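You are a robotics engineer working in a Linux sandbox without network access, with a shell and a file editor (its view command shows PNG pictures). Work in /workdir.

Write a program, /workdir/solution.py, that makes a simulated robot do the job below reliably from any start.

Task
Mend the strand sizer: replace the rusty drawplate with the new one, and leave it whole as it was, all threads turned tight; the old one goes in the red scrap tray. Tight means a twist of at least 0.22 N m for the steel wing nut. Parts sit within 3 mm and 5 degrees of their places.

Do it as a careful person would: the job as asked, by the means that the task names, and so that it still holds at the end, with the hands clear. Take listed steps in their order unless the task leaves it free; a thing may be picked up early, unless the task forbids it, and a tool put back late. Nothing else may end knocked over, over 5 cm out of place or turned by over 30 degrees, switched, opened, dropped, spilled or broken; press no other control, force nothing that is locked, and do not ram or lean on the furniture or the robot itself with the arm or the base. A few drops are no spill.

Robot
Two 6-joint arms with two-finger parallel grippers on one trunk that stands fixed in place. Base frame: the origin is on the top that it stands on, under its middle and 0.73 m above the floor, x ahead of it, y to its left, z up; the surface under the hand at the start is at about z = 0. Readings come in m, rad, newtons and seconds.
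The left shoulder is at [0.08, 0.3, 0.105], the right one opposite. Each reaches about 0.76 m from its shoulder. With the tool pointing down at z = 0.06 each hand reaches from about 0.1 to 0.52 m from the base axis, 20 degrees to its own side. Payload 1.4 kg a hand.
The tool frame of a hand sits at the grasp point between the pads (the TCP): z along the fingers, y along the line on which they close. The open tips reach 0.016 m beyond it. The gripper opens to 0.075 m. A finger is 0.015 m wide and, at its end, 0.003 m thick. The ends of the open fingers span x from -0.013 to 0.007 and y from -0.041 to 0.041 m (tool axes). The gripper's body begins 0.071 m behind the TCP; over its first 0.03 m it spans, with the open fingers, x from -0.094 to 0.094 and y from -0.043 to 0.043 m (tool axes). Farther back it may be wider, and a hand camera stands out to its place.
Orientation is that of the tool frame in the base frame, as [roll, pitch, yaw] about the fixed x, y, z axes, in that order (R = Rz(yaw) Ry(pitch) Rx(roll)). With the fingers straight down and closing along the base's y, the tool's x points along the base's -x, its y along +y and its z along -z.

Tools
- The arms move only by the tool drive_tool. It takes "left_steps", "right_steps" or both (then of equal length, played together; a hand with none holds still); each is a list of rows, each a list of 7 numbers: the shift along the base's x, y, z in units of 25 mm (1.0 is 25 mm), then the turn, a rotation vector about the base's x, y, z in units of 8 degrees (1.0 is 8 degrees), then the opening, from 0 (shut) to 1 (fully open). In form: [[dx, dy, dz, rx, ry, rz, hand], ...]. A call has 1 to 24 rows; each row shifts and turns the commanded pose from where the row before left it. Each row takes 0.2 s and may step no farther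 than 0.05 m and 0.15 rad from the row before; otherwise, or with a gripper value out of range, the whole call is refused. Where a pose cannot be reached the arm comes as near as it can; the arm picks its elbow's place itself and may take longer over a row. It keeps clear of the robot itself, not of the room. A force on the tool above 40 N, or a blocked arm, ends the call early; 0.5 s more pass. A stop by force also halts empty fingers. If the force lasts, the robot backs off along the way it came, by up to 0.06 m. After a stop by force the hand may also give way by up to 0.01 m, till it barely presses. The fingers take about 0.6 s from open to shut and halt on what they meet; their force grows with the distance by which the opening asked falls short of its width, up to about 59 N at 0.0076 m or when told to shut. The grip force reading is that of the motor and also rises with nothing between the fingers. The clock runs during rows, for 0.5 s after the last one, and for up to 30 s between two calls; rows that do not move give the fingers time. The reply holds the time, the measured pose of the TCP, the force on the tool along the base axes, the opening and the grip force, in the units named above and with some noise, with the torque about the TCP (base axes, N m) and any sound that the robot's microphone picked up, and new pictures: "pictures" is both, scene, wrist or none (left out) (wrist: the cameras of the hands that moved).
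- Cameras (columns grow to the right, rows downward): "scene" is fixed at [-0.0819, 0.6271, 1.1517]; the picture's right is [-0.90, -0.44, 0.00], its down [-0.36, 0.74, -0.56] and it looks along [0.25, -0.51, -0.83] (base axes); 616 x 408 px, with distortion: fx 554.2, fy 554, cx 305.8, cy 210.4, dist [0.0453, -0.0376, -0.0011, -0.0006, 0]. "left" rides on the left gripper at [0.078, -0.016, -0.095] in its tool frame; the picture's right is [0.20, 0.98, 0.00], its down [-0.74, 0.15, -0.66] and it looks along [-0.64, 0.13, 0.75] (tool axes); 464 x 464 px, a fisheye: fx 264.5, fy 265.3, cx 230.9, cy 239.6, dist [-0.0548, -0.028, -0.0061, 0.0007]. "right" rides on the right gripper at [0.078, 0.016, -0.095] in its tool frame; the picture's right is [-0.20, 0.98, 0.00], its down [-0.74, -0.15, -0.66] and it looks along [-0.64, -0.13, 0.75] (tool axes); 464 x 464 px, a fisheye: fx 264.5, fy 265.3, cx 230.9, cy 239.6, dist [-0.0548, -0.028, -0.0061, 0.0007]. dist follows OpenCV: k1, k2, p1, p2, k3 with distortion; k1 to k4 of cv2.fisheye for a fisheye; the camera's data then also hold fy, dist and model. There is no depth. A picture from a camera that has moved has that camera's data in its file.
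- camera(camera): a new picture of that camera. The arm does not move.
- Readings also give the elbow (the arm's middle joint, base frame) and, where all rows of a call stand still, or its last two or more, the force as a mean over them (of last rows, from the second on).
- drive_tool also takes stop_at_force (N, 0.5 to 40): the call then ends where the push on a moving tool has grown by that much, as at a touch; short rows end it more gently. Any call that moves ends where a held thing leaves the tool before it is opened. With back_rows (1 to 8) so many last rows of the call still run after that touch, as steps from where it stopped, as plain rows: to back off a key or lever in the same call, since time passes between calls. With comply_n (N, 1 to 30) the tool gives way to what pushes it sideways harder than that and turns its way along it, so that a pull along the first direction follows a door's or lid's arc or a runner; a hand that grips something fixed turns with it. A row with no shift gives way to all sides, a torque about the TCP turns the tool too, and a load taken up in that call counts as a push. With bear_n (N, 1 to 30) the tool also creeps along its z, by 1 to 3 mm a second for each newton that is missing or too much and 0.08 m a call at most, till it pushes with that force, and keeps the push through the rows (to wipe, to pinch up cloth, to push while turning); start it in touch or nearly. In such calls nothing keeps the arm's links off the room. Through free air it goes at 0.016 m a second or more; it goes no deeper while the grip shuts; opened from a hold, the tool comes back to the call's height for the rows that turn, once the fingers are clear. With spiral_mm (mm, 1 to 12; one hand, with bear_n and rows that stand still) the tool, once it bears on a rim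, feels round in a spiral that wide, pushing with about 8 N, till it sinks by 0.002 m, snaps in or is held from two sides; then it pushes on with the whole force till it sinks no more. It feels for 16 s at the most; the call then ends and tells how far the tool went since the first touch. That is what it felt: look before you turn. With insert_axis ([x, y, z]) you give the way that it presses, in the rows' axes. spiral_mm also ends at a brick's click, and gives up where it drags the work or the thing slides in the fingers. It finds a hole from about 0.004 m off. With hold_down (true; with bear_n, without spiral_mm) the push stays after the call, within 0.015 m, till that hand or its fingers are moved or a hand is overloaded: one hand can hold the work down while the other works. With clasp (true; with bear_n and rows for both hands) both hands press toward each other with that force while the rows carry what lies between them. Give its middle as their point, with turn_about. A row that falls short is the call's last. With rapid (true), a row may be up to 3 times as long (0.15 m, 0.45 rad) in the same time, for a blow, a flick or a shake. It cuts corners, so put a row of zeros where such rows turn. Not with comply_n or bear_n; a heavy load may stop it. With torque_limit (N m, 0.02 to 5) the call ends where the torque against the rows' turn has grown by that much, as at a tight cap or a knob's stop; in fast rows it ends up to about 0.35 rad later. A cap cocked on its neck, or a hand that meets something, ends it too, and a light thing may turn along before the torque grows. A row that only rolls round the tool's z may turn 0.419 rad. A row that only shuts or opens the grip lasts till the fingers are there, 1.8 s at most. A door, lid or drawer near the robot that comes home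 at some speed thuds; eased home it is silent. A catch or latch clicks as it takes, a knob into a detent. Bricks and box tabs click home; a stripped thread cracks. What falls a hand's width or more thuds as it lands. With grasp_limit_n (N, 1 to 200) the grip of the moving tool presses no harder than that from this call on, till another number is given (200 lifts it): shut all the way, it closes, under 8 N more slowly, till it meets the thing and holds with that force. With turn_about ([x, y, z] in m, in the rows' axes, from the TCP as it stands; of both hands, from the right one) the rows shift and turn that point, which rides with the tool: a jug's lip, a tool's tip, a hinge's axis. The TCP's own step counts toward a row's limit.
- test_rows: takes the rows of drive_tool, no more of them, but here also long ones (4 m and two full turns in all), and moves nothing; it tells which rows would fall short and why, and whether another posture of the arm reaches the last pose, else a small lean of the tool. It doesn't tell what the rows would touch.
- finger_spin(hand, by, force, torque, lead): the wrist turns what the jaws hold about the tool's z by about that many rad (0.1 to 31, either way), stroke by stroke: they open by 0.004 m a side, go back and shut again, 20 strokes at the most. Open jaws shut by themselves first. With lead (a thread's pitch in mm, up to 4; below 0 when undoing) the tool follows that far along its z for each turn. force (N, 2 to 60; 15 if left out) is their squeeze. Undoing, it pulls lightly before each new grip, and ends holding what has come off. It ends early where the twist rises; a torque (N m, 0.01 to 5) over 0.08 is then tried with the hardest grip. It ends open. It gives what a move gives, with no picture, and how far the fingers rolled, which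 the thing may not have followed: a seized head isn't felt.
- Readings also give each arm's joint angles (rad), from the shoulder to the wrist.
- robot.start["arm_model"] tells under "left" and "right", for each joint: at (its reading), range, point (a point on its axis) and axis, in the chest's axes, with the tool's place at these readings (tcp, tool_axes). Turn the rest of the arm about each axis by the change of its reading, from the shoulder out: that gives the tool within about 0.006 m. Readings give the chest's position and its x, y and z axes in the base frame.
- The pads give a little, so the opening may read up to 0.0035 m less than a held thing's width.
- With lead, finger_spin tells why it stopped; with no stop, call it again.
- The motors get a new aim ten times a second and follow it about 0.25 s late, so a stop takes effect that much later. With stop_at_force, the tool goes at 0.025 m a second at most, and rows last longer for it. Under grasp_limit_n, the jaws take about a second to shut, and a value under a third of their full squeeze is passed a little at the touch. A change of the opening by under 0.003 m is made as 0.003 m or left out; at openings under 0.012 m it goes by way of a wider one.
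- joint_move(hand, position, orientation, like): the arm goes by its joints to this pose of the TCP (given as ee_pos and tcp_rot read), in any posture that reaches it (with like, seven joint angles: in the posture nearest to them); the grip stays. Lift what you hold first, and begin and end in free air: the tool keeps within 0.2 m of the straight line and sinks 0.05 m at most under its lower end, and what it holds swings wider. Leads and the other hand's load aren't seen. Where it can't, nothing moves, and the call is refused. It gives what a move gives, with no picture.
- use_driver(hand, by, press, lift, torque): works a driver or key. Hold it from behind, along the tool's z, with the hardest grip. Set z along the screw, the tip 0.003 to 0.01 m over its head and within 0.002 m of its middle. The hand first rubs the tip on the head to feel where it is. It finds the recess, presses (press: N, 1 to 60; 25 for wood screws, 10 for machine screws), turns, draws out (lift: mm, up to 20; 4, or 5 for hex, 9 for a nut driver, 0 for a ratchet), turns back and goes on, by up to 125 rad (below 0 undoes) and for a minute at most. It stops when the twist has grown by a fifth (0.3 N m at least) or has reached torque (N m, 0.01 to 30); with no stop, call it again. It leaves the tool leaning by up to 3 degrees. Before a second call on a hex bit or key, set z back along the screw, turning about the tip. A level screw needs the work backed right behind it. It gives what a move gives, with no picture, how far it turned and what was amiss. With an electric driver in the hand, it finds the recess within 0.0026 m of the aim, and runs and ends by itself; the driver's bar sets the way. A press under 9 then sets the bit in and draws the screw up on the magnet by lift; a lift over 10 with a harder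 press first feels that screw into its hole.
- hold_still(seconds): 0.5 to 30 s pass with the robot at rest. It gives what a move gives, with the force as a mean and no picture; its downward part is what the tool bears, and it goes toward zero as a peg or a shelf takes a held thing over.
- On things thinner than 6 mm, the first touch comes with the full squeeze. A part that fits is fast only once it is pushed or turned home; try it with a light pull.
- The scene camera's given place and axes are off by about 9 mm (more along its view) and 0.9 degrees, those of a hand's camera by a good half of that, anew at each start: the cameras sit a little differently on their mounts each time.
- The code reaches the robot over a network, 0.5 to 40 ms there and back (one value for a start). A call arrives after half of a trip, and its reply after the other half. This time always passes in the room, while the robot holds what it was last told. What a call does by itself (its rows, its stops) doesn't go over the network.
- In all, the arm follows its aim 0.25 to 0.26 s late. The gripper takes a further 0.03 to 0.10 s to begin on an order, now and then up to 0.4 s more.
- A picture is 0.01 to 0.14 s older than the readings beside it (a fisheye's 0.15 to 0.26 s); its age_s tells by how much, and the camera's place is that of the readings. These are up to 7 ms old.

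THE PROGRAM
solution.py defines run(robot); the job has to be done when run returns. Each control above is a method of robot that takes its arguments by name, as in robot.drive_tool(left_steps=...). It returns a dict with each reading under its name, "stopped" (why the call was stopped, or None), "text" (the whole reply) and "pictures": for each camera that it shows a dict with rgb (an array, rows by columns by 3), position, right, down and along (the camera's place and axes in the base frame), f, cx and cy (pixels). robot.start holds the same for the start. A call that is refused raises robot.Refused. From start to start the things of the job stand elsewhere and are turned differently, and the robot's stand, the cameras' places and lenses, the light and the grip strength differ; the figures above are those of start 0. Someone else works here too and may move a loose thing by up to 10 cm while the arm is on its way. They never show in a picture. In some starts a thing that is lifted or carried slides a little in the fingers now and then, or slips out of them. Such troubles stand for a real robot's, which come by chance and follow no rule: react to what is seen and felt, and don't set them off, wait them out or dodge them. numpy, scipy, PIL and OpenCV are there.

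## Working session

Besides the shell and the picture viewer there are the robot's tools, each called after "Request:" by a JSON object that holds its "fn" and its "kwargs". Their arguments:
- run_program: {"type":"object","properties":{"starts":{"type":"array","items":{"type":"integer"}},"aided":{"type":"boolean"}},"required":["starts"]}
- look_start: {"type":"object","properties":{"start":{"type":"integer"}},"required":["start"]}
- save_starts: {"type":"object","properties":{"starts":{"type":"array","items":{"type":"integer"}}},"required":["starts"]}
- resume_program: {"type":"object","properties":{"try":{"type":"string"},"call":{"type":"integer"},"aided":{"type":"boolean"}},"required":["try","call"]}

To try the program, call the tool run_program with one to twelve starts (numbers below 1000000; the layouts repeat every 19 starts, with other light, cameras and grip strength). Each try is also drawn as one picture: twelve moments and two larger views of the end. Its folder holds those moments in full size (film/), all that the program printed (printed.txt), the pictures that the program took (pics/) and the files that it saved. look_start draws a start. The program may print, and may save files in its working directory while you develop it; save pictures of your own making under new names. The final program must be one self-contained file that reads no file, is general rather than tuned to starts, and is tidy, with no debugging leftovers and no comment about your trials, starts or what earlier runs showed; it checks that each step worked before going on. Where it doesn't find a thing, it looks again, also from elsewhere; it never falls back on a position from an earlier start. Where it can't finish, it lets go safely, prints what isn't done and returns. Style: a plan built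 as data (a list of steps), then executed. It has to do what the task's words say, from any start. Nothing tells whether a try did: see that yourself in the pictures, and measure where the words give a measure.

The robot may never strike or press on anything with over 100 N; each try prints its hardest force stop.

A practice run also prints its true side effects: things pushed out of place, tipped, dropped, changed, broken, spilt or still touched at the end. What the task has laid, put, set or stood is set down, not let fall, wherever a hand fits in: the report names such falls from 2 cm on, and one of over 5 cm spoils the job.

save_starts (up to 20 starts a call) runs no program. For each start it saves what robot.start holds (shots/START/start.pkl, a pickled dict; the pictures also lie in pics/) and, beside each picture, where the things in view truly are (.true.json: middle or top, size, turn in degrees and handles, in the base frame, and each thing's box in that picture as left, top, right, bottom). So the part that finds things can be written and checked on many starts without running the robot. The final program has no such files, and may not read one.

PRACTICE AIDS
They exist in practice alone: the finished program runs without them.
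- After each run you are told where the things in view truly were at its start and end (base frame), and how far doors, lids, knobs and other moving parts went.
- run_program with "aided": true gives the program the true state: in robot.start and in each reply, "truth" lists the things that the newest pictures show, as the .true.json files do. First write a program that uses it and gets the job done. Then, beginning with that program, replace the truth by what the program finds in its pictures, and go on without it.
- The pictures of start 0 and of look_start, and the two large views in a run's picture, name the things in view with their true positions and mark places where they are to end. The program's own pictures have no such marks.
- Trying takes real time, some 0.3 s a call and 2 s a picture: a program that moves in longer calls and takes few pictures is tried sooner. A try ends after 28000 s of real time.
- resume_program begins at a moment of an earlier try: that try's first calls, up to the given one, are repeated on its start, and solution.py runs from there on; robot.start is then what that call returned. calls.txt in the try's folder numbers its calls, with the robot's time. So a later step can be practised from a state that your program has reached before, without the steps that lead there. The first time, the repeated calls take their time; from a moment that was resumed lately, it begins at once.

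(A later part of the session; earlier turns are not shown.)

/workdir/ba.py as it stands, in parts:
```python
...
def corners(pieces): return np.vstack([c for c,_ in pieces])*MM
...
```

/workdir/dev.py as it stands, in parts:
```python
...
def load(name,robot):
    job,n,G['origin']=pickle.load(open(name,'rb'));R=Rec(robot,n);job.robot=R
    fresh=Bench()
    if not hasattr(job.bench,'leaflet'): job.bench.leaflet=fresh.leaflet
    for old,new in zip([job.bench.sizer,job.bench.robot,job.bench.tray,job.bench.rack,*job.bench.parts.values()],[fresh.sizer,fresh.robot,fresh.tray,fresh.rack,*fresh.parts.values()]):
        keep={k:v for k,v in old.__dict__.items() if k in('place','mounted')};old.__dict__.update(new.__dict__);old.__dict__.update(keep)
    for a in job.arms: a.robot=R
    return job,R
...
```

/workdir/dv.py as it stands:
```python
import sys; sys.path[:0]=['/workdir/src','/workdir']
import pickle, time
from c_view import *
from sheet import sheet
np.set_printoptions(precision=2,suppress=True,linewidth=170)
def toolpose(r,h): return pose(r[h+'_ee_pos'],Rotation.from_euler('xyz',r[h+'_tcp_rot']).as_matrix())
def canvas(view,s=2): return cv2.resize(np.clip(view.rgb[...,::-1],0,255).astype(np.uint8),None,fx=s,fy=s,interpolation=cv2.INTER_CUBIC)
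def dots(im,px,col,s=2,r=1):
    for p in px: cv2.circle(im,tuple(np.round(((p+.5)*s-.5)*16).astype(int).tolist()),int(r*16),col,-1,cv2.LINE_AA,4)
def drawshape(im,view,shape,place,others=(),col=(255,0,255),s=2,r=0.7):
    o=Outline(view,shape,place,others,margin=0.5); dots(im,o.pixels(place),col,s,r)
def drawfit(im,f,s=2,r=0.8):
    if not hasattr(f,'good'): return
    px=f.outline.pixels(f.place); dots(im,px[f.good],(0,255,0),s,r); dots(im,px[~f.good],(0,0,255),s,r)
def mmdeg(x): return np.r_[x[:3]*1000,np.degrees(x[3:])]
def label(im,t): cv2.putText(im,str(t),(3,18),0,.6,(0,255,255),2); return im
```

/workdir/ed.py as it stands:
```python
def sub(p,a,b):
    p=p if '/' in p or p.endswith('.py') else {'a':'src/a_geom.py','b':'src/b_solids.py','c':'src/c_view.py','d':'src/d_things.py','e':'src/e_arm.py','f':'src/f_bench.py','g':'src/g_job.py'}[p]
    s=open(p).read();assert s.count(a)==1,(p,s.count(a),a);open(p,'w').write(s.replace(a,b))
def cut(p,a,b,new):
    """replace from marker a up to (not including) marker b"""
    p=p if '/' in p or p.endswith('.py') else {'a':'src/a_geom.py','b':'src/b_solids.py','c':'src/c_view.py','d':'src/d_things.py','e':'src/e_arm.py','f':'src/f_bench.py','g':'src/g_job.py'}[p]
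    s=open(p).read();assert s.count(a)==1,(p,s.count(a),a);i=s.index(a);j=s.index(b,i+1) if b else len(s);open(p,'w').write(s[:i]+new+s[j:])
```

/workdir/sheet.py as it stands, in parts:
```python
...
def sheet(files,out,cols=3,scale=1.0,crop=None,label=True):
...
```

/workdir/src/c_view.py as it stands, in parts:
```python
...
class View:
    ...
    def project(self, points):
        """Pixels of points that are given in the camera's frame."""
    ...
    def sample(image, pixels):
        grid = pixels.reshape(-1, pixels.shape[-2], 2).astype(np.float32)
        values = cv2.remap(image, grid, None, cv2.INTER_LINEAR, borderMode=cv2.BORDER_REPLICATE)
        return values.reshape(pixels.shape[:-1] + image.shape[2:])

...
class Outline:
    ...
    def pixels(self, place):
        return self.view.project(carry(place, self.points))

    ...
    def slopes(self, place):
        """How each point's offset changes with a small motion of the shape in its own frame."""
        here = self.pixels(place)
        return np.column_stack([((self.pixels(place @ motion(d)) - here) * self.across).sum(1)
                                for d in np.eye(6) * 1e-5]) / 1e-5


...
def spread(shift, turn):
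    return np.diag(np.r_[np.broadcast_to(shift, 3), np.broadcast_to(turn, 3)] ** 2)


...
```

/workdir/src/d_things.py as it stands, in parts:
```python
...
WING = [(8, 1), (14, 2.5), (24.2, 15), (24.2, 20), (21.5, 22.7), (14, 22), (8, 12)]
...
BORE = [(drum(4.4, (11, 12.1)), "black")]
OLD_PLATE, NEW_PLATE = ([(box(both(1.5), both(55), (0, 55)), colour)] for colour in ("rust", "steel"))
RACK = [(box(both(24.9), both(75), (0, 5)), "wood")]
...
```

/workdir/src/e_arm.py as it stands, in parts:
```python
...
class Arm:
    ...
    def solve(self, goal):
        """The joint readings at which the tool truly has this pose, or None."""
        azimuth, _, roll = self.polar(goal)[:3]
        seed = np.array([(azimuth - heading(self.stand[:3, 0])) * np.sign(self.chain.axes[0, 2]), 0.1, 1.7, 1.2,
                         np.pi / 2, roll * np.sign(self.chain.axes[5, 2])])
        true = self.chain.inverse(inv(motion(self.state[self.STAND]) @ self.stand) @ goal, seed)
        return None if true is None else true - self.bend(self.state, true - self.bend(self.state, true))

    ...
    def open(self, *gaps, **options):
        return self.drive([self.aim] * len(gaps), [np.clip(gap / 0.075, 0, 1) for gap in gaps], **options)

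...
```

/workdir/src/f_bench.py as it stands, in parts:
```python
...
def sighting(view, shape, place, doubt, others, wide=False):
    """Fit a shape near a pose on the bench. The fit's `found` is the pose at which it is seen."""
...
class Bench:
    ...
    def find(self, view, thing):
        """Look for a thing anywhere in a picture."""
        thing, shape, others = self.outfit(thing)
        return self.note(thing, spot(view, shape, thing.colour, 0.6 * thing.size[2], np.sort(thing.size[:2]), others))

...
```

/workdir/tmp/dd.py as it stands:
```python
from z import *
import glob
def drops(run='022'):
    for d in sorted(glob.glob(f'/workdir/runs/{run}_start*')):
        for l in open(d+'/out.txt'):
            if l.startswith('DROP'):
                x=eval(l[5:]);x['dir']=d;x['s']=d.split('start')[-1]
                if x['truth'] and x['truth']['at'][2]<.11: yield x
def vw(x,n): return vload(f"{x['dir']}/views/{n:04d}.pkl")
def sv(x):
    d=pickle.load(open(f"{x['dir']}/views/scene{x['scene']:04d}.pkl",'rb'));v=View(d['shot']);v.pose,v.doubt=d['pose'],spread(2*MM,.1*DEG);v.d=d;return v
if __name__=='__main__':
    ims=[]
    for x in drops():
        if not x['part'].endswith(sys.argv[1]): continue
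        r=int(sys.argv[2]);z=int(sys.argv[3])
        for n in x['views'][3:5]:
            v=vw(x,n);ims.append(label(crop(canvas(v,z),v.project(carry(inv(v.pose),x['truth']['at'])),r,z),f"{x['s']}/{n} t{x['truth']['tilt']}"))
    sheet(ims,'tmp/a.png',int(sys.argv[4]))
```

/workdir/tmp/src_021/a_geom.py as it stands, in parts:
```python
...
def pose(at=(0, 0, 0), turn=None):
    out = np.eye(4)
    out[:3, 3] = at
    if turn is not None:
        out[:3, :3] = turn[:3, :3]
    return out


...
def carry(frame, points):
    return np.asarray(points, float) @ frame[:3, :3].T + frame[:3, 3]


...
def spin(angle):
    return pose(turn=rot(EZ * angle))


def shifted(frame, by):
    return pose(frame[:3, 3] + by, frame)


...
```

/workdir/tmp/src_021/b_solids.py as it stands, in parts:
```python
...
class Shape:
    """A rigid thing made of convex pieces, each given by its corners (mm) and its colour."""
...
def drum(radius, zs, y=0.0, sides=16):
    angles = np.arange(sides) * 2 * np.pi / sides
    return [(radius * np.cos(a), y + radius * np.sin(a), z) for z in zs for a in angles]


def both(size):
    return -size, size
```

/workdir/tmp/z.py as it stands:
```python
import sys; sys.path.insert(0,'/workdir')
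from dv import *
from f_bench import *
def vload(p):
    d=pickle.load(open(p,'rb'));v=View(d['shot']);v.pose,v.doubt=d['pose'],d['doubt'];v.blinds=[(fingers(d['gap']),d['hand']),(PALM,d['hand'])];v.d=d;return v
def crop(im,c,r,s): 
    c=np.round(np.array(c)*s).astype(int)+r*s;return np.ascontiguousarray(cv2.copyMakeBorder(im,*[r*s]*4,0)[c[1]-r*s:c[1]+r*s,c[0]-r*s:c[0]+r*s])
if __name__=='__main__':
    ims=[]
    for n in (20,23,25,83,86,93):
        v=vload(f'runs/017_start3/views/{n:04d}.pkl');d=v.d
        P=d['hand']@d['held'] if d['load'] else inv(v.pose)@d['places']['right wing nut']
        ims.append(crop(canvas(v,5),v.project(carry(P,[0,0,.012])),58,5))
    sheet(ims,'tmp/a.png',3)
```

View /workdir/tmp/a.png

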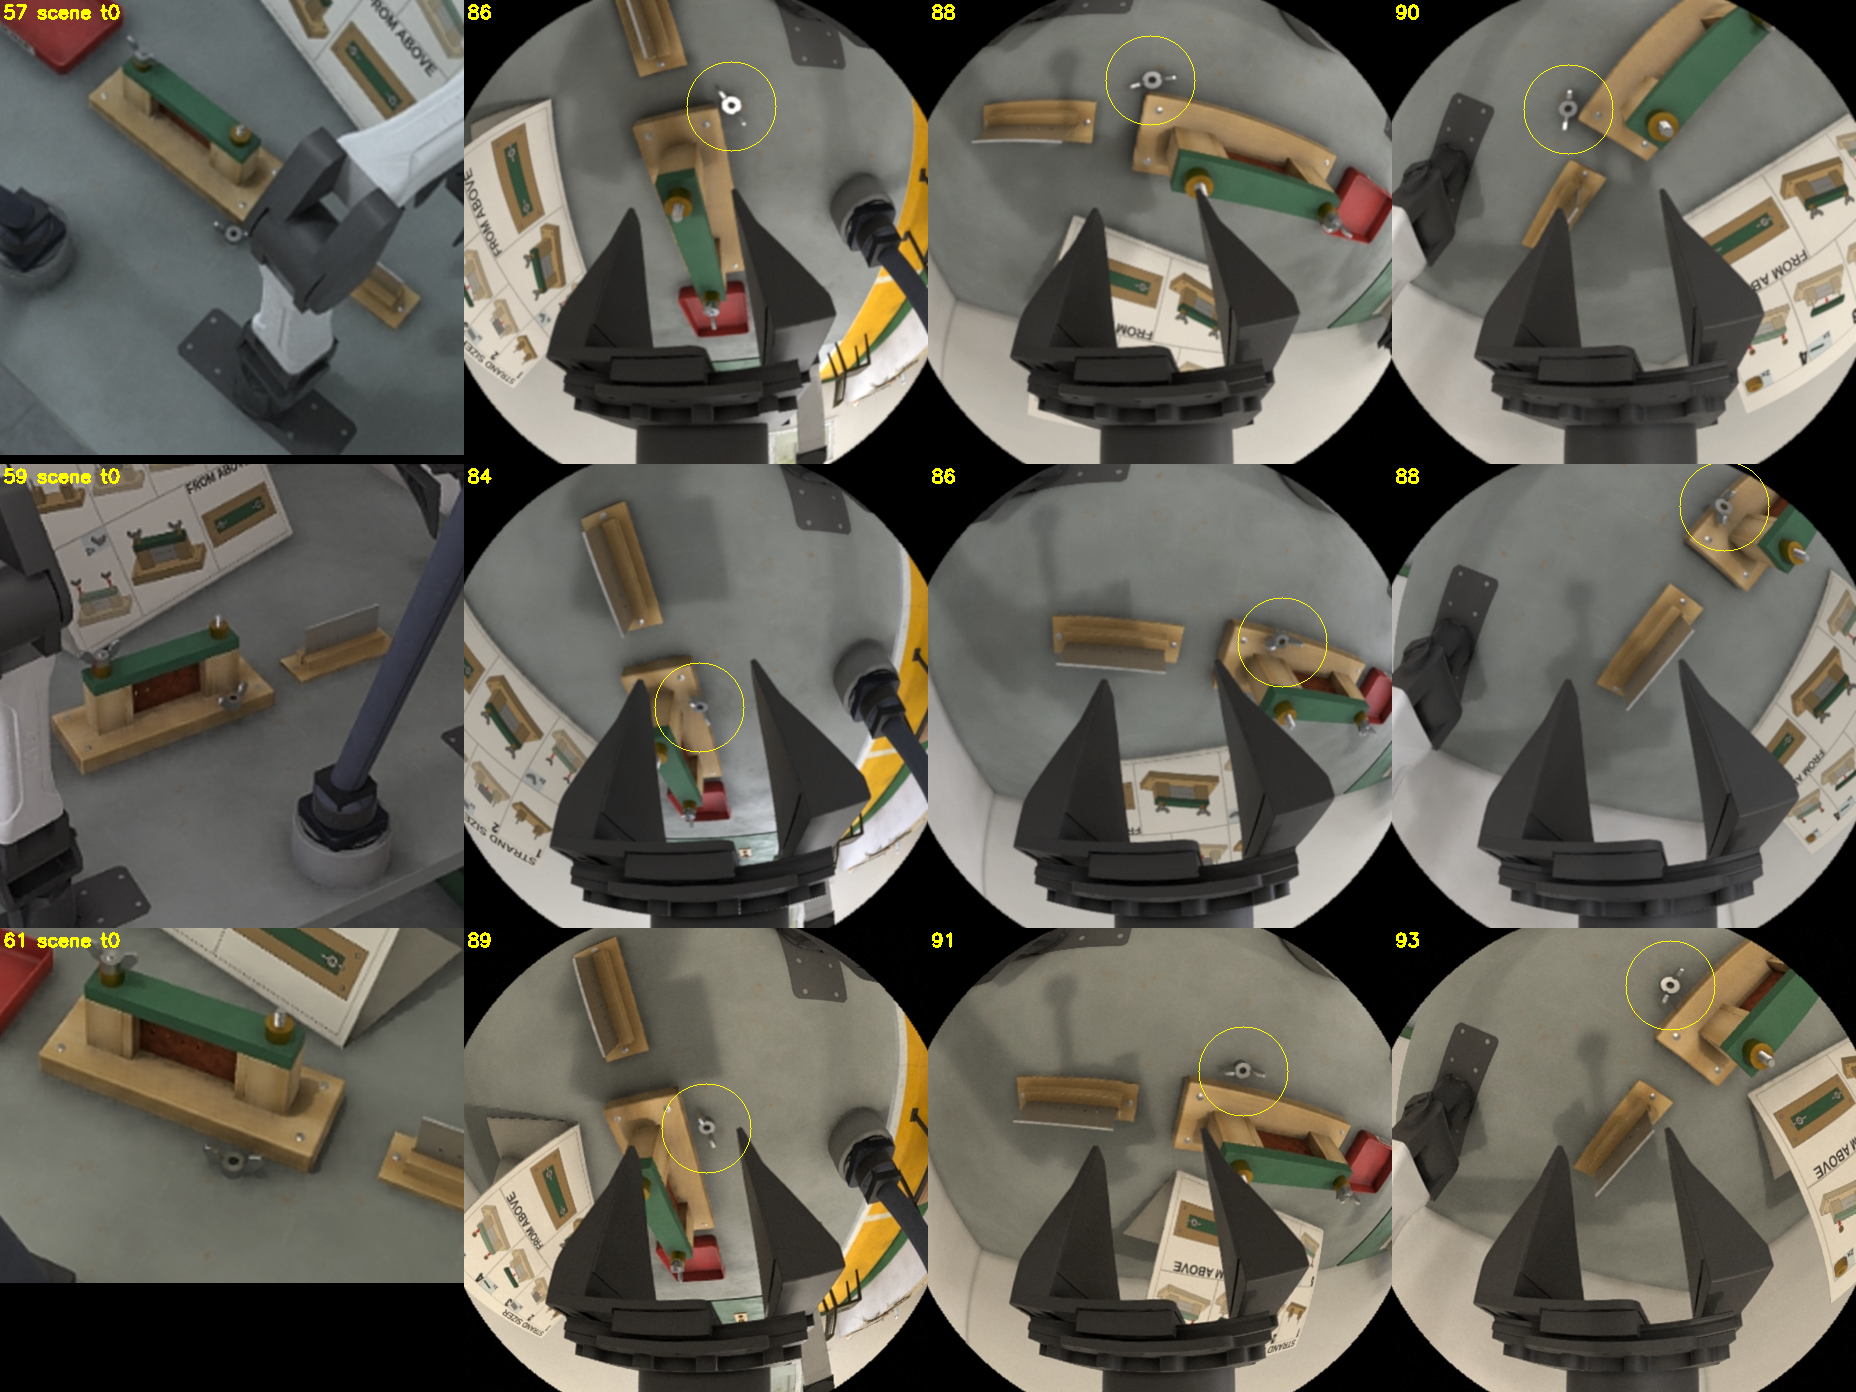

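```bash
cd /workdir && cat > tmp/e2.py <<'E'
from dd import *
ims=[]
xs=[x for x in drops() if x['part'].endswith('nut') and x['truth']['tilt']>0]
for x in xs:
    print(x['s'],x['truth'])
    # rectified view from above
    for n in x['views'][3:5]:
        v=vw(x,n);c=np.array(x['truth']['at']);yaw=x['truth']['yaw']*DEG
        g=np.stack(np.meshgrid(np.arange(-35,35,.2),-np.arange(-35,35,.2),[0.]),-1)[:,:,0]*MM
        P=carry(pose([c[0],c[1],.0095])@spin(yaw),g)
        im=v.sample(v.rgb,v.project(carry(inv(v.pose),P)))
        ims.append(label(np.clip(im[...,::-1]*1.3,0,255).astype(np.uint8).copy(),f"{x['s']}/{n} t{x['truth']['tilt']}"))
sheet(ims[:20],'tmp/a.png',5)
E
python3 tmp/e2.py | cut -c1-260
```

```text
58 {'name': 'steel wing nut', 'centre': [0.323, -0.034, 0.01], 'size': [0.049, 0.019, 0.023], 'yaw': 110.0, 'tilt': 90, 'foot_top_z': [0.0, 0.019], 'at': [0.093, 0.006, 0.01]}
60 {'name': 'steel wing nut', 'centre': [0.131, -0.109, 0.009], 'size': [0.049, 0.019, 0.023], 'yaw': 89.0, 'tilt': 90, 'foot_top_z': [-0.007, 0.025], 'at': [-0.099, -0.069, 0.009]}
60 {'name': 'steel wing nut', 'centre': [0.101, -0.043, 0.008], 'size': [0.049, 0.019, 0.023], 'yaw': -60.0, 'tilt': 122, 'foot_top_z': [-0.006, 0.022], 'at': [-0.129, -0.003, 0.008]}
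61 {'name': 'steel wing nut', 'centre': [0.202, 0.005, 0.008], 'size': [0.049, 0.019, 0.023], 'yaw': 137.0, 'tilt': 122, 'foot_top_z': [-0.006, 0.022], 'at': [-0.078, -0.005, 0.008]}
65 {'name': 'steel wing nut', 'centre': [0.203, -0.17, 0.01], 'size': [0.049, 0.019, 0.023], 'yaw': 96.0, 'tilt': 90, 'foot_top_z': [0.0, 0.019], 'at': [-0.077, -0.13, 0.01]}
68 {'name': 'steel wing nut', 'centre': [0.257, -0.308, 0.009], 'size': [0.049, 0.019, 0.023], 'yaw': 40.0, 'tilt': 90, 'foot_top_z': [-0.007, 0.025], 'at': [0.077, -0.168, 0.009]}
69 {'name': 'steel wing nut', 'centre': [0.134, -0.005, 0.009], 'size': [0.049, 0.019, 0.023], 'yaw': 145.0, 'tilt': 90, 'foot_top_z': [-0.007, 0.025], 'at': [-0.096, 0.035, 0.009]}
70 {'name': 'steel wing nut', 'centre': [0.364, -0.143, 0.008], 'size': [0.049, 0.019, 0.023], 'yaw': -27.0, 'tilt': 122, 'foot_top_z': [-0.006, 0.022], 'at': [0.134, -0.003, 0.008]}
70 {'name': 'steel wing nut', 'centre': [0.134, 0.01, 0.009], 'size': [0.049, 0.019, 0.023], 'yaw': 124.0, 'tilt': 90, 'foot_top_z': [-0.007, 0.025], 'at': [-0.096, 0.15, 0.009]}
74 {'name': 'steel wing nut', 'centre': [0.174, -0.003, 0.009], 'size': [0.049, 0.019, 0.023], 'yaw': 3.0, 'tilt': 90, 'foot_top_z': [-0.007, 0.025], 'at': [-0.106, -0.013, 0.009]}
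74 {'name': 'steel wing nut', 'centre': [0.401, -0.021, 0.009], 'size': [0.049, 0.019, 0.023], 'yaw': 142.0, 'tilt': 90, 'foot_top_z': [-0.007, 0.025], 'at': [0.121, -0.031, 0.009]}
```

View /workdir/tmp/a.png

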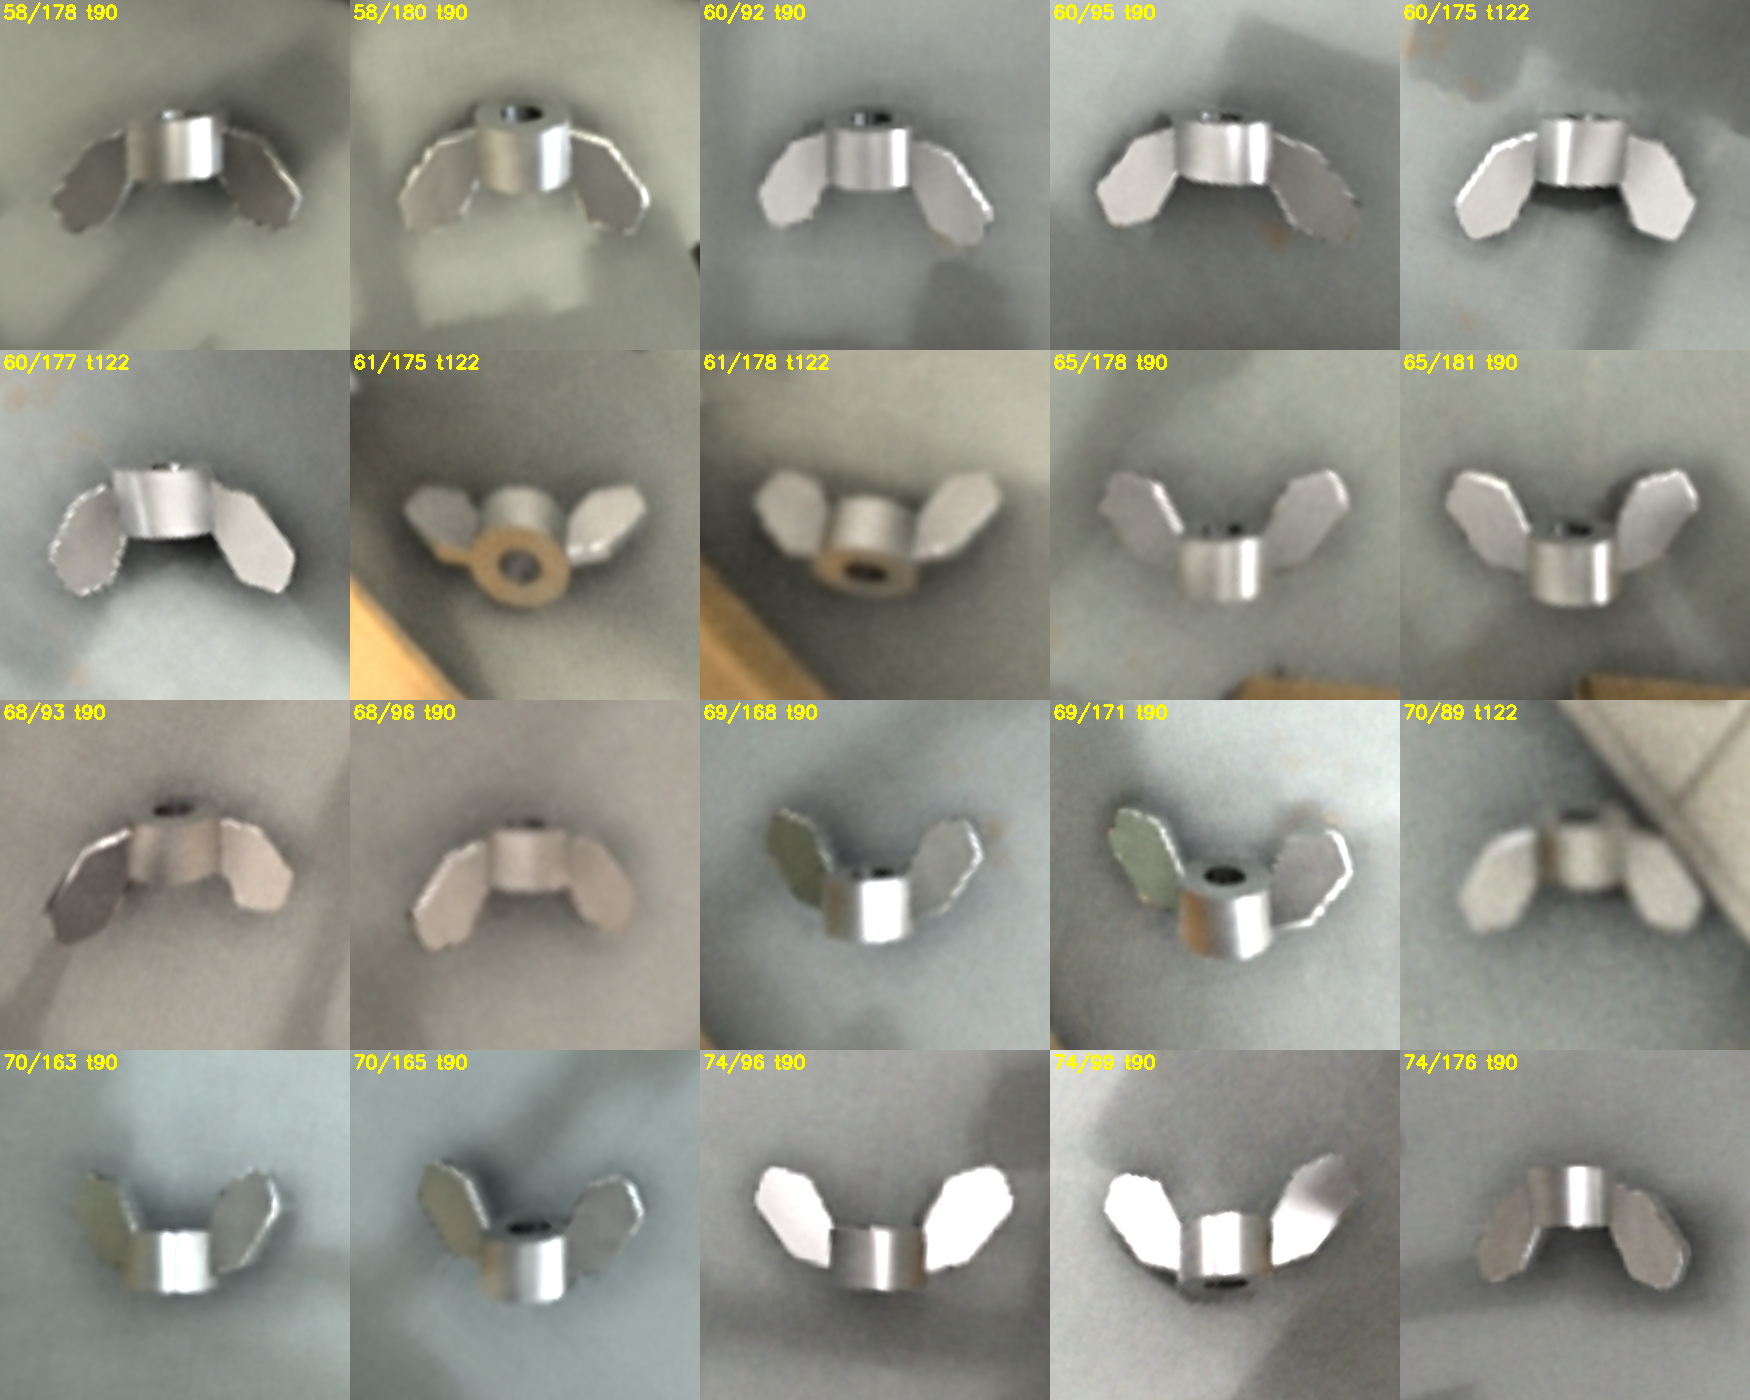

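```bash
cd /workdir && cat ba.py; cat > tmp/e3.py <<'E'
from dd import *
from scipy.optimize import least_squares
def nutshape(p):
    r,h,t,b=p[:4];W=np.reshape(p[4:],(-1,2))
    return Shape((drum(r,(0,h)),'steel'),*[([(a*s,y,z) for a,z in W for y in both(t)],'steel') for s in(-1,1)],(drum(b,(-.05,h+.05)),'black'))
p0=np.r_[9.4,12,1.5,4.2,np.ravel([(8,3.5),(11,2.7),(17.5,6),(24.4,16.5),(21,22.9),(14.5,20.5),(8,10)])]
S=nutshape(p0);obs=[];ims=[]
def rests():
    for tl,ro in((90,0),(90,19),(90,-19),(122,0)):
        for s in(0,np.pi):
            R=pose(turn=rot(EZ*s)@rot(EX*tl*DEG)@rot(EZ*ro*DEG));yield tl,R
for x in drops():
    if not(x['part'].endswith('nut') and x['truth']['tilt']>0): continue
    for n in x['views'][3:]:
        v=vw(x,n);c=np.array(x['truth']['at']);best=None
        for tl,R in rests():
            if tl!=x['truth']['tilt']: continue
            P=spin(x['truth']['yaw']*DEG)@R;P=shifted(P,c-carry(P,[0,0,.0115]))
            f=sighting(v,S,P,spread(1.5*MM,4*DEG),[])
            if best is None or f.match>best.match: best=f
        print(x['s'],n,round(best.match,2),best.count,np.degrees(np.arccos(best.found[2,2])).round(),np.degrees(np.arcsin(best.found[2,0])).round(),(carry(best.found,S.corners)[:,2].min()*1000).round(1))
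        if best.match>.6: obs.append((v,best))
pickle.dump([(x[0].d,x[1].place) for x in obs],open('tmp/nutobs.pkl','wb'))
p=p0.copy();places=[f.place for v,f in obs]
for it in range(4):
    S=nutshape(p);H=np.eye(len(p))/1.0**2;g=-(p-p0)/1.0**2;ms=[]
    Sd=[nutshape(p+d) for d in np.eye(len(p))*.01]
    for k,(v,_) in enumerate(obs):
        f=Fit(v,S,places[k],spread(2*MM,4*DEG),v.blinds,(3,2,1.5));places[k]=f.place;ms.append(f.match)
        L=f.outline;px=L.pixels(f.place);found,trust=L.find(px,2);w=trust/(1+(found/.8)**2)**2/.5**2/8
        a,b=S.ends[L.edges,0],S.ends[L.edges,1]
        Jp=np.column_stack([((v.project(carry(f.place,D.corners[a]+L.share[:,None]*(D.corners[b]-D.corners[a])))-px)*L.across).sum(1)/.01 for D in Sd])
        Jx=L.slopes(f.place);A=np.linalg.inv(Jx.T@(w[:,None]*Jx)+np.linalg.inv(spread(1*MM,4*DEG)));B=Jp.T@(w[:,None]*Jx)
        H+=Jp.T@(w[:,None]*Jp)-B@A@B.T;g+=Jp.T@(w*found)-B@A@(Jx.T@(w*found))
    p=p+np.linalg.solve(H,g);print(np.mean(ms),p[:4],p[4:].reshape(-1,2).tolist().__repr__()[:0],p[4:])
S=nutshape(p)
for k,(v,_) in enumerate(obs[:12]):
    im=canvas(v,5);drawshape(im,v,S,places[k],s=5,r=1.2);ims.append(crop(im,v.project(carry(places[k],[0,0,.011])),45,5))
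sheet(ims,'tmp/a.png',4)
E
python3 tmp/e3.py
```

```text
from dv import *
def corners(pieces): return np.vstack([c for c,_ in pieces])*MM
def bundle(obs,P,free,reaches=(4,3,3,2,2,1.5,1.5),psig=3.0,verbose=True,only_border=False):
    """obs: list of dict(view, make(P)->pieces, group, others(place)->list); group: dict(place, start, doubt)"""
    P=dict(P);P0=dict(P)
    groups=[];
    for o in obs:
        if not any(o['group'] is g for g in groups): groups.append(o['group'])
    gi={id(g):i for i,g in enumerate(groups)};n=len(free)
    for reach in reaches:
        rows=[]
        for o in obs:
            g=o['group'];pl=o.get('pre',np.eye(4))@g['place'];S=Shape(*o['make'](P));line=Outline(o['view'],S,pl,o['others'](pl),3.0)
            if len(line.points)<8: continue
            px=line.pixels(pl);found,trust=line.find(px,reach);Jp=line.slopes(pl);Js=[]
            if only_border: trust=trust*line.border
            for k in free:
                C=corners(o['make']({**P,k:P[k]+0.01}));a,b=C[S.ends[line.edges,0]],C[S.ends[line.edges,1]]
                Js.append(((o['view'].project(carry(pl,a+line.share[:,None]*(b-a)))-px)*line.across).sum(1)/0.01)
            rows.append((gi[id(g)],found,trust,np.array(Js).T.reshape(len(px),n),Jp));o['line']=line;o['found']=found;o['trust']=trust;o['pl']=pl
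        x=np.zeros(n+6*len(groups))
        for sc in np.maximum(reach*np.array([.7,.5,.35,.25,.25]),.45):
            H=np.zeros((len(x),len(x)));b=np.zeros(len(x));tot=0;cnt=0;ss=0
            for g,found,trust,Js,Jp in rows:
                idx=np.r_[np.arange(n),n+6*g+np.arange(6)];J=np.c_[Js,Jp];e=found-J@x[idx];w=trust/(1+(e/sc)**2)**2/1.5**2
                H[np.ix_(idx,idx)]+=J.T@(w[:,None]*J);b[idx]+=J.T@(w*found);m=(abs(e)<.9)&(trust>.2);tot+=m.sum();cnt+=(trust>0.2).sum();ss+=(e[m]**2).sum()
            H[:n,:n]+=np.eye(n)/psig**2;b[:n]-=np.array([P[k]-P0[k] for k in free])/psig**2
            for i,g in enumerate(groups):
                st=np.linalg.inv(g['doubt']);sl=slice(n+6*i,n+6*i+6);H[sl,sl]+=st;b[sl]-=st@six_of(inv(g['start'])@g['place'])
            x=np.linalg.solve(H,b)
        for i,k in enumerate(free):P[k]+=x[i]
        for i,g in enumerate(groups): g['place']=g['place']@motion(x[n+6*i:n+6*i+6])
    sd=np.sqrt(np.diag(np.linalg.inv(H)))[:n]
    if verbose: print('inl',round(tot/cnt,3),'rms',round(np.sqrt(ss/tot),3),' '.join(f'{k}={P[k]:.2f}({s:.2f})' for k,s in zip(free,sd)))
    return P
def show(o,s=2):
    im=canvas(o['view'],s);px=o['line'].pixels(o['pl']);g=(abs(o['found'])<.9)&(o['trust']>.2);dots(im,px[g],(0,255,0),s,.8);dots(im,px[~g],(0,0,255),s,.8);return im
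58 178 0.5 86 91.0 0.0 0.2
58 180 0.57 99 90.0 0.0 0.1
58 183 0.61 87 87.0 19.0 0.6
60 92 0.61 91 88.0 19.0 -0.3
60 95 0.55 82 89.0 0.0 -0.6
60 98 0.38 68 91.0 19.0 -1.0
60 175 0.6 103 121.0 1.0 0.2
60 177 0.47 81 120.0 -0.0 -0.0
61 175 0.76 102 120.0 1.0 0.1
61 178 0.83 97 120.0 1.0 0.1
61 180 0.5 71 120.0 0.0 0.1
65 178 0.59 75 90.0 0.0 0.6
65 181 0.66 86 90.0 -1.0 0.8
65 185 0.66 106 93.0 -0.0 -0.6
68 93 0.59 88 89.0 -20.0 -0.7
68 96 0.77 83 89.0 -20.0 -0.2
68 99 0.75 78 91.0 -20.0 -1.1
69 168 0.66 93 90.0 -19.0 -0.5
69 171 0.63 105 91.0 -19.0 -0.8
70 89 0.74 80 121.0 0.0 0.2
70 163 0.71 94 91.0 -19.0 -0.9
70 165 0.67 100 90.0 -17.0 -0.1
74 96 0.75 95 88.0 -19.0 0.0
74 99 0.57 95 87.0 -18.0 -0.1
74 102 0.57 106 89.0 -19.0 -0.3
74 176 0.5 67 90.0 18.0 -0.1
74 179 0.6 116 90.0 19.0 -0.1
74 181 0.61 112 89.0 17.0 0.3
0.6820293430705021 [ 9.41 11.67  1.54  4.15]  [ 7.99  3.46 11.    2.76 17.38  5.87 24.42 16.36 21.09 22.88 14.18 20.63  8.03  9.98]
0.7154129908914878 [ 9.42 11.49  1.55  4.13]  [ 8.    3.48 10.94  2.81 17.29  5.78 24.43 16.27 21.17 22.87 13.97 20.69  8.05  9.97]
0.7539369971809146 [ 9.42 11.39  1.53  4.13]  [ 7.99  3.47 10.92  2.85 17.25  5.72 24.44 16.22 21.24 22.9  13.84 20.73  8.05  9.97]
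0.7631795756865174 [ 9.43 11.33  1.49  4.12]  [ 7.99  3.44 10.92  2.89 17.22  5.67 24.45 16.19 21.29 22.94 13.72 20.74  8.03  9.98]
```

View /workdir/tmp/a.png

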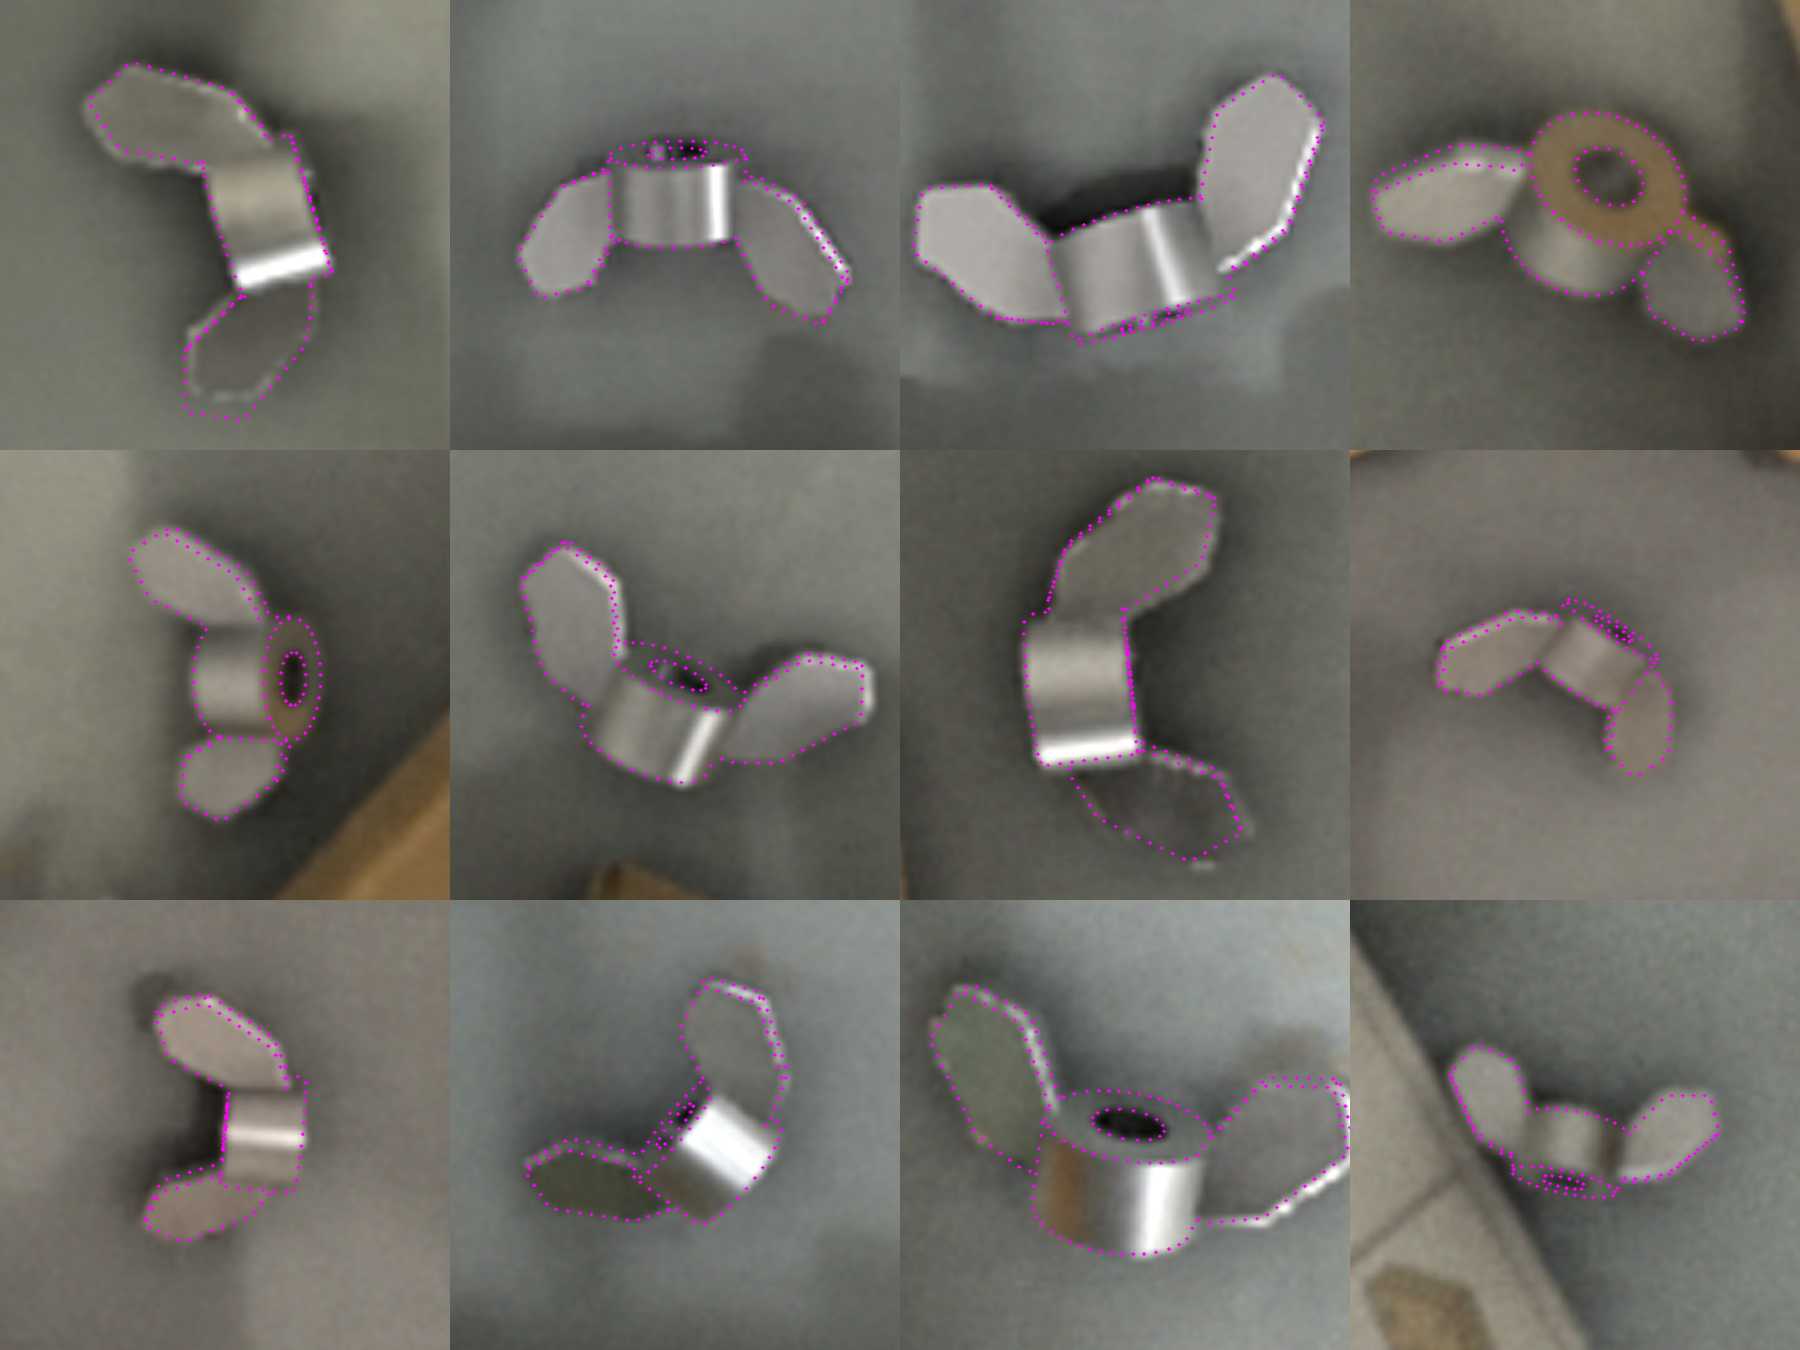

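```bash
cd /workdir && python3 - <<'E'
from ed import *
cut('d','WING = ','OLD_PLATE,','''WING = [(8, 3.4), (10.9, 2.9), (17.2, 5.7), (24.5, 16.2), (21.3, 22.9), (13.7, 20.7), (8, 10)]
NUT = [(drum(9.45, (0, 11.3)), "steel")]
NUT += [([(r * s, y, z) for r, z in WING for y in both(1.5)], "steel") for s in (-1, 1)]
BORE = [(drum(4.1, (-0.1, 11.4)), "black")]
''')
E
sed -n 55,80p runs/022_start65/out.txt | cut -c1-220; python3 - <<'E'
import pickle,numpy as np
L=pickle.load(open('/workdir/runs/022_start65/log.pkl','rb'))
for n in (96,97,98):
    print(n,L[n][0],np.round(list(L[n][1].values())[0],2).tolist() if L[n][0]=='drive_tool' else '');print(L[n][2]['text'][:1500])
E
ls runs/022_start65/film
```

```text
  go #88 t=173.3 tool [ -77.33 -120.59  185.3 ] roll 45 lag [ 0.4 -0.3  0.3] F [0.6 1.  0.3] Tz 0.00 gap 51.2
  look 89 right tool [ -78.05 -120.68  185.32] located True jump [-0.73 -0.08  0.02  0.07  0.19 -0.45]
       truth [(' wing nut', -77, -130, 10, 96.0, 90)]
  go #90 t=175.2 tool [ -77.29 -121.36  185.44] roll -24 lag [ 0.7 -0.9  0.5] F [1.3 0.9 0.4] Tz 0.00 gap 51.2
  look 91 right tool [ -78.08 -121.16  185.35] located True jump [-0.8   0.2  -0.09 -0.1   0.01  1.44]
  go #92 t=177.3 tool [ -75.69 -119.32  185.86] roll -91 lag [0.9 0.3 0.7] F [-0.6 -0.1  0.1] Tz 0.02 gap 51.2
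  look 93 right tool [ -75.66 -119.3   186.92] located True jump [ 0.03  0.03  1.06 -0.02 -0.35  1.02]
  go #95 t=180.6 tool [ -58.   -135.32   60.75] roll -56 lag [0.2 0.8 1.1] F [-0.4  0.6  1.3] Tz 0.02 gap 51.2
  look 96 right tool [ -58.63 -138.4    62.53] located True jump [-0.63 -3.08  1.79  0.04  0.05 -1.19]
   ! 98 ['stopped in row 9 (right hand): the force on the tool passed its limit at 42 N (the readings are']
TROUBLE the right arm was stopped: stopped in row 9 (right hand): the force on the tool passed its limit at 42 N (the readings are from after the stop); the commanded pose is now the measured one
  go #102 t=189.8 tool [ -29.28 -294.01  160.65] roll -0 lag [-4.5  4.1 -4.3] F [ 0.1 -0.2  0.7] Tz 0.01 gap 66.7
  go #104 t=193.9 tool [ -1.1   74.83 157.25] roll -37 lag [-1.1  0.8 -0.9] F [ 0.3 -1.1  1.1] Tz 0.02 gap 74.9
  look 106 left tool [  0.84  76.75 151.02] located True jump [ 1.56  1.44 -6.12  0.14  0.24  0.33]
  settle #107 t=197.1 miss 0.8 tool [  0.34  73.52 158.  ] roll -38 lag [-0.4  0.9 -1.1] F [-0.09  2.   -1.4 ] Tz 0.03 gap 64.0
  look 109 left tool [  0.81  74.65 132.5 ] located True jump [ 0.57  0.6  -0.46  0.02 -0.05  0.08]
  follow_nut #109 t=198.7 left wing nut True [  0.    74.   109.65   0.     0.    89.24]
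  settle #112 t=202.1 miss 1.0 tool [ -0.24  73.17 129.12] roll -39 lag [ 0.4  1.6 -0.7] F [0.1 1.  0.1] Tz -0.05 gap 64.0
  stroke #115 t=210.2 None z 110.1 tool [ -0.31  75.1  128.02] roll 89 lag [-0.1  1.3 -1.9] F [ 2.7  -0.41 -0.7 ] Tz -0.07 gap 17.8
  stroke #118 t=217.3 None z 110.7 tool [ -1.44  74.68 129.03] roll 90 lag [-1.4  0.7 -1.3] F [ 0.1  0.2 -0.4] Tz -0.04 gap 17.8
  stroke #121 t=224.7 None z 111.3 tool [ -1.61  74.17 129.38] roll 90 lag [-1.7  0.1 -1.7] F [ 1.4 -0.7  0.5] Tz -0.02 gap 17.8
  stroke #124 t=231.7 None z 112.0 tool [ -1.16  74.65 129.57] roll 90 lag [-1.2  0.6 -1.9] F [-0.41 -1.7  -0.4 ] Tz -0.08 gap 17.8
  stroke #127 t=239.2 None z 112.6 tool [ -1.03  74.82 130.54] roll 90 lag [-1.   0.8 -1.7] F [-0.  -0.8 -2.1] Tz -0.03 gap 17.5
  stroke #130 t=246.4 None z 113.2 tool [ -0.08  75.25 131.06] roll 90 lag [-0.   1.2 -1.7] F [ 0.69 -2.3   0.2 ] Tz -0.04 gap 17.2
  stroke #133 t=253.5 None z 113.8 tool [ -0.13  75.28 132.06] roll 89 lag [-0.1  1.2 -1.3] F [ 2.59 -2.51  1.7 ] Tz -0.07 gap 17.2
  stroke #136 t=261.0 None z 114.5 tool [ -0.52  75.03 132.6 ] roll 90 lag [-0.5  1.  -1.5] F [ 1.  -1.1 -0.4] Tz -0.08 gap 17.2
96 camera 
taken
97 drive_tool [[0.02, 0.03, 0.75, 0.04, -0.02, -0.06, 0.68]]
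clock: 182.1
left_ee_pos: [0.2772, 0.3426, 0.1646]
left_tcp_rot: [-3.135, 0.052, -2.929]
left_wrist_force: [-0.8, 0.4, 0.4]
left_ft_torque: [0.03, 0.01, 0.0]
left_finger_gap: 0.0749
left_finger_force: 0.1
left_joint angles: [-0.201, -0.063, 0.0, 1.721, 1.429, 1.564, 0.012]
left_elbow: [0.0631, 0.3011, 0.369]
right_ee_pos: [0.2237, -0.1818, 0.0766]
right_tcp_rot: [-3.109, -0.009, 2.77]
right_wrist_force: [-0.8, -0.3, -0.9]
right_ft_torque: [0.03, -0.04, 0.03]
right_finger_gap: 0.0512
right_finger_force: 0.0
right_joint angles: [0.475, -0.119, 0.0, 2.133, 1.159, 1.587, 0.846]
right_elbow: [0.0501, -0.3051, 0.3669]
right joints allow a turn about the tool's z of: [1.222, -3.142]
chest position: [-0.0, 0.0001, 0.105]
chest axes: [[1.0, 0.0, 0.0], [0.0, 1.0, 0.0], [0.0, 0.0, 1.0]]
98 drive_tool [[-0.02, 0.1, 0.01, 0.01, 0.02, 0.85, 0.68], [-0.01, 0.09, 0.0, 0.01, 0.02, 0.85, 0.68], [-0.02, 0.1, 0.01, 0.01, 0.02, 0.85, 0.68], [-0.02, 0.1, 0.0, 0.01, 0.02, 0.85, 0.68], [-0.01, 0.1, 0.0, 0.01, 0.02, 0.85, 0.68], [-0.02, 0.09, 0.0, 0.01, 0.02, 0.85, 0.68], [-0.02, 0.1, 0.0, 0.0, 0.02, 0.85, 0.68], [-0.02, 0.1, 0.0, 0.0, 0.02, 0.85, 0.68], [-0.02, 0.09, 0.01, 0.0, 0.02, 0.85, 0.68]]
clock: 184.8
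left_ee_pos: [0.2771, 0.3427, 0.1646]
left_tcp_rot: [-3.135, 0.054, -2.929]
left_wrist_force: [-0.1, 0.4, 0.2]
left_ft_torque: [0.03, 0.0, 0.01]
left_finger_gap: 0.0749
left_finger_force: 0.0
left_joint angles: [-0.201, -0.065, 0.0, 1.723, 1.429, 1.564, 0.012]
left_elbow: [0.0629, 0.3012, 0.3679]
right_ee_pos: [0.2605, -0.2056, 0.0933]
right_tcp_rot: [-2.765, 0.051, -2.603]
right_wrist_force: [2.3, -0.9, 0.9]
right_ft_torque: [0.12, 0.0, -0.27]
right_finger_gap: 0.0469
right_finger_force: 0.0
right_joint angles: [0.691, -0.03, 0.0, 2.019, 1.161, 1.951, 0.164]
right_elbow: [0.0688, -0.2919, 0.369]
right joints allow a turn about the tool's z of: [1.92, -2.269]
chest position: [-0.0, 0.0001, 0.105]
chest axes: [[1.0, 0.0, 0.0], [0.0, 1.0, 0.0], [0.0, 0.0, 1.0]]
stops so far: 1, the hardest at 42 N
stopped in row 9 (right hand): the force on the tool passed its limit at 42 N (the readings are from after the stop); the commanded pose is now the measured one
00_0s.png
01_24s.png
02_59s.png
03_89s.png
04_115s.png
05_147s.png
06_177s.png
07_221s.png
08_280s.png
09_356s.png
10_431s.png
11_488s.png
```

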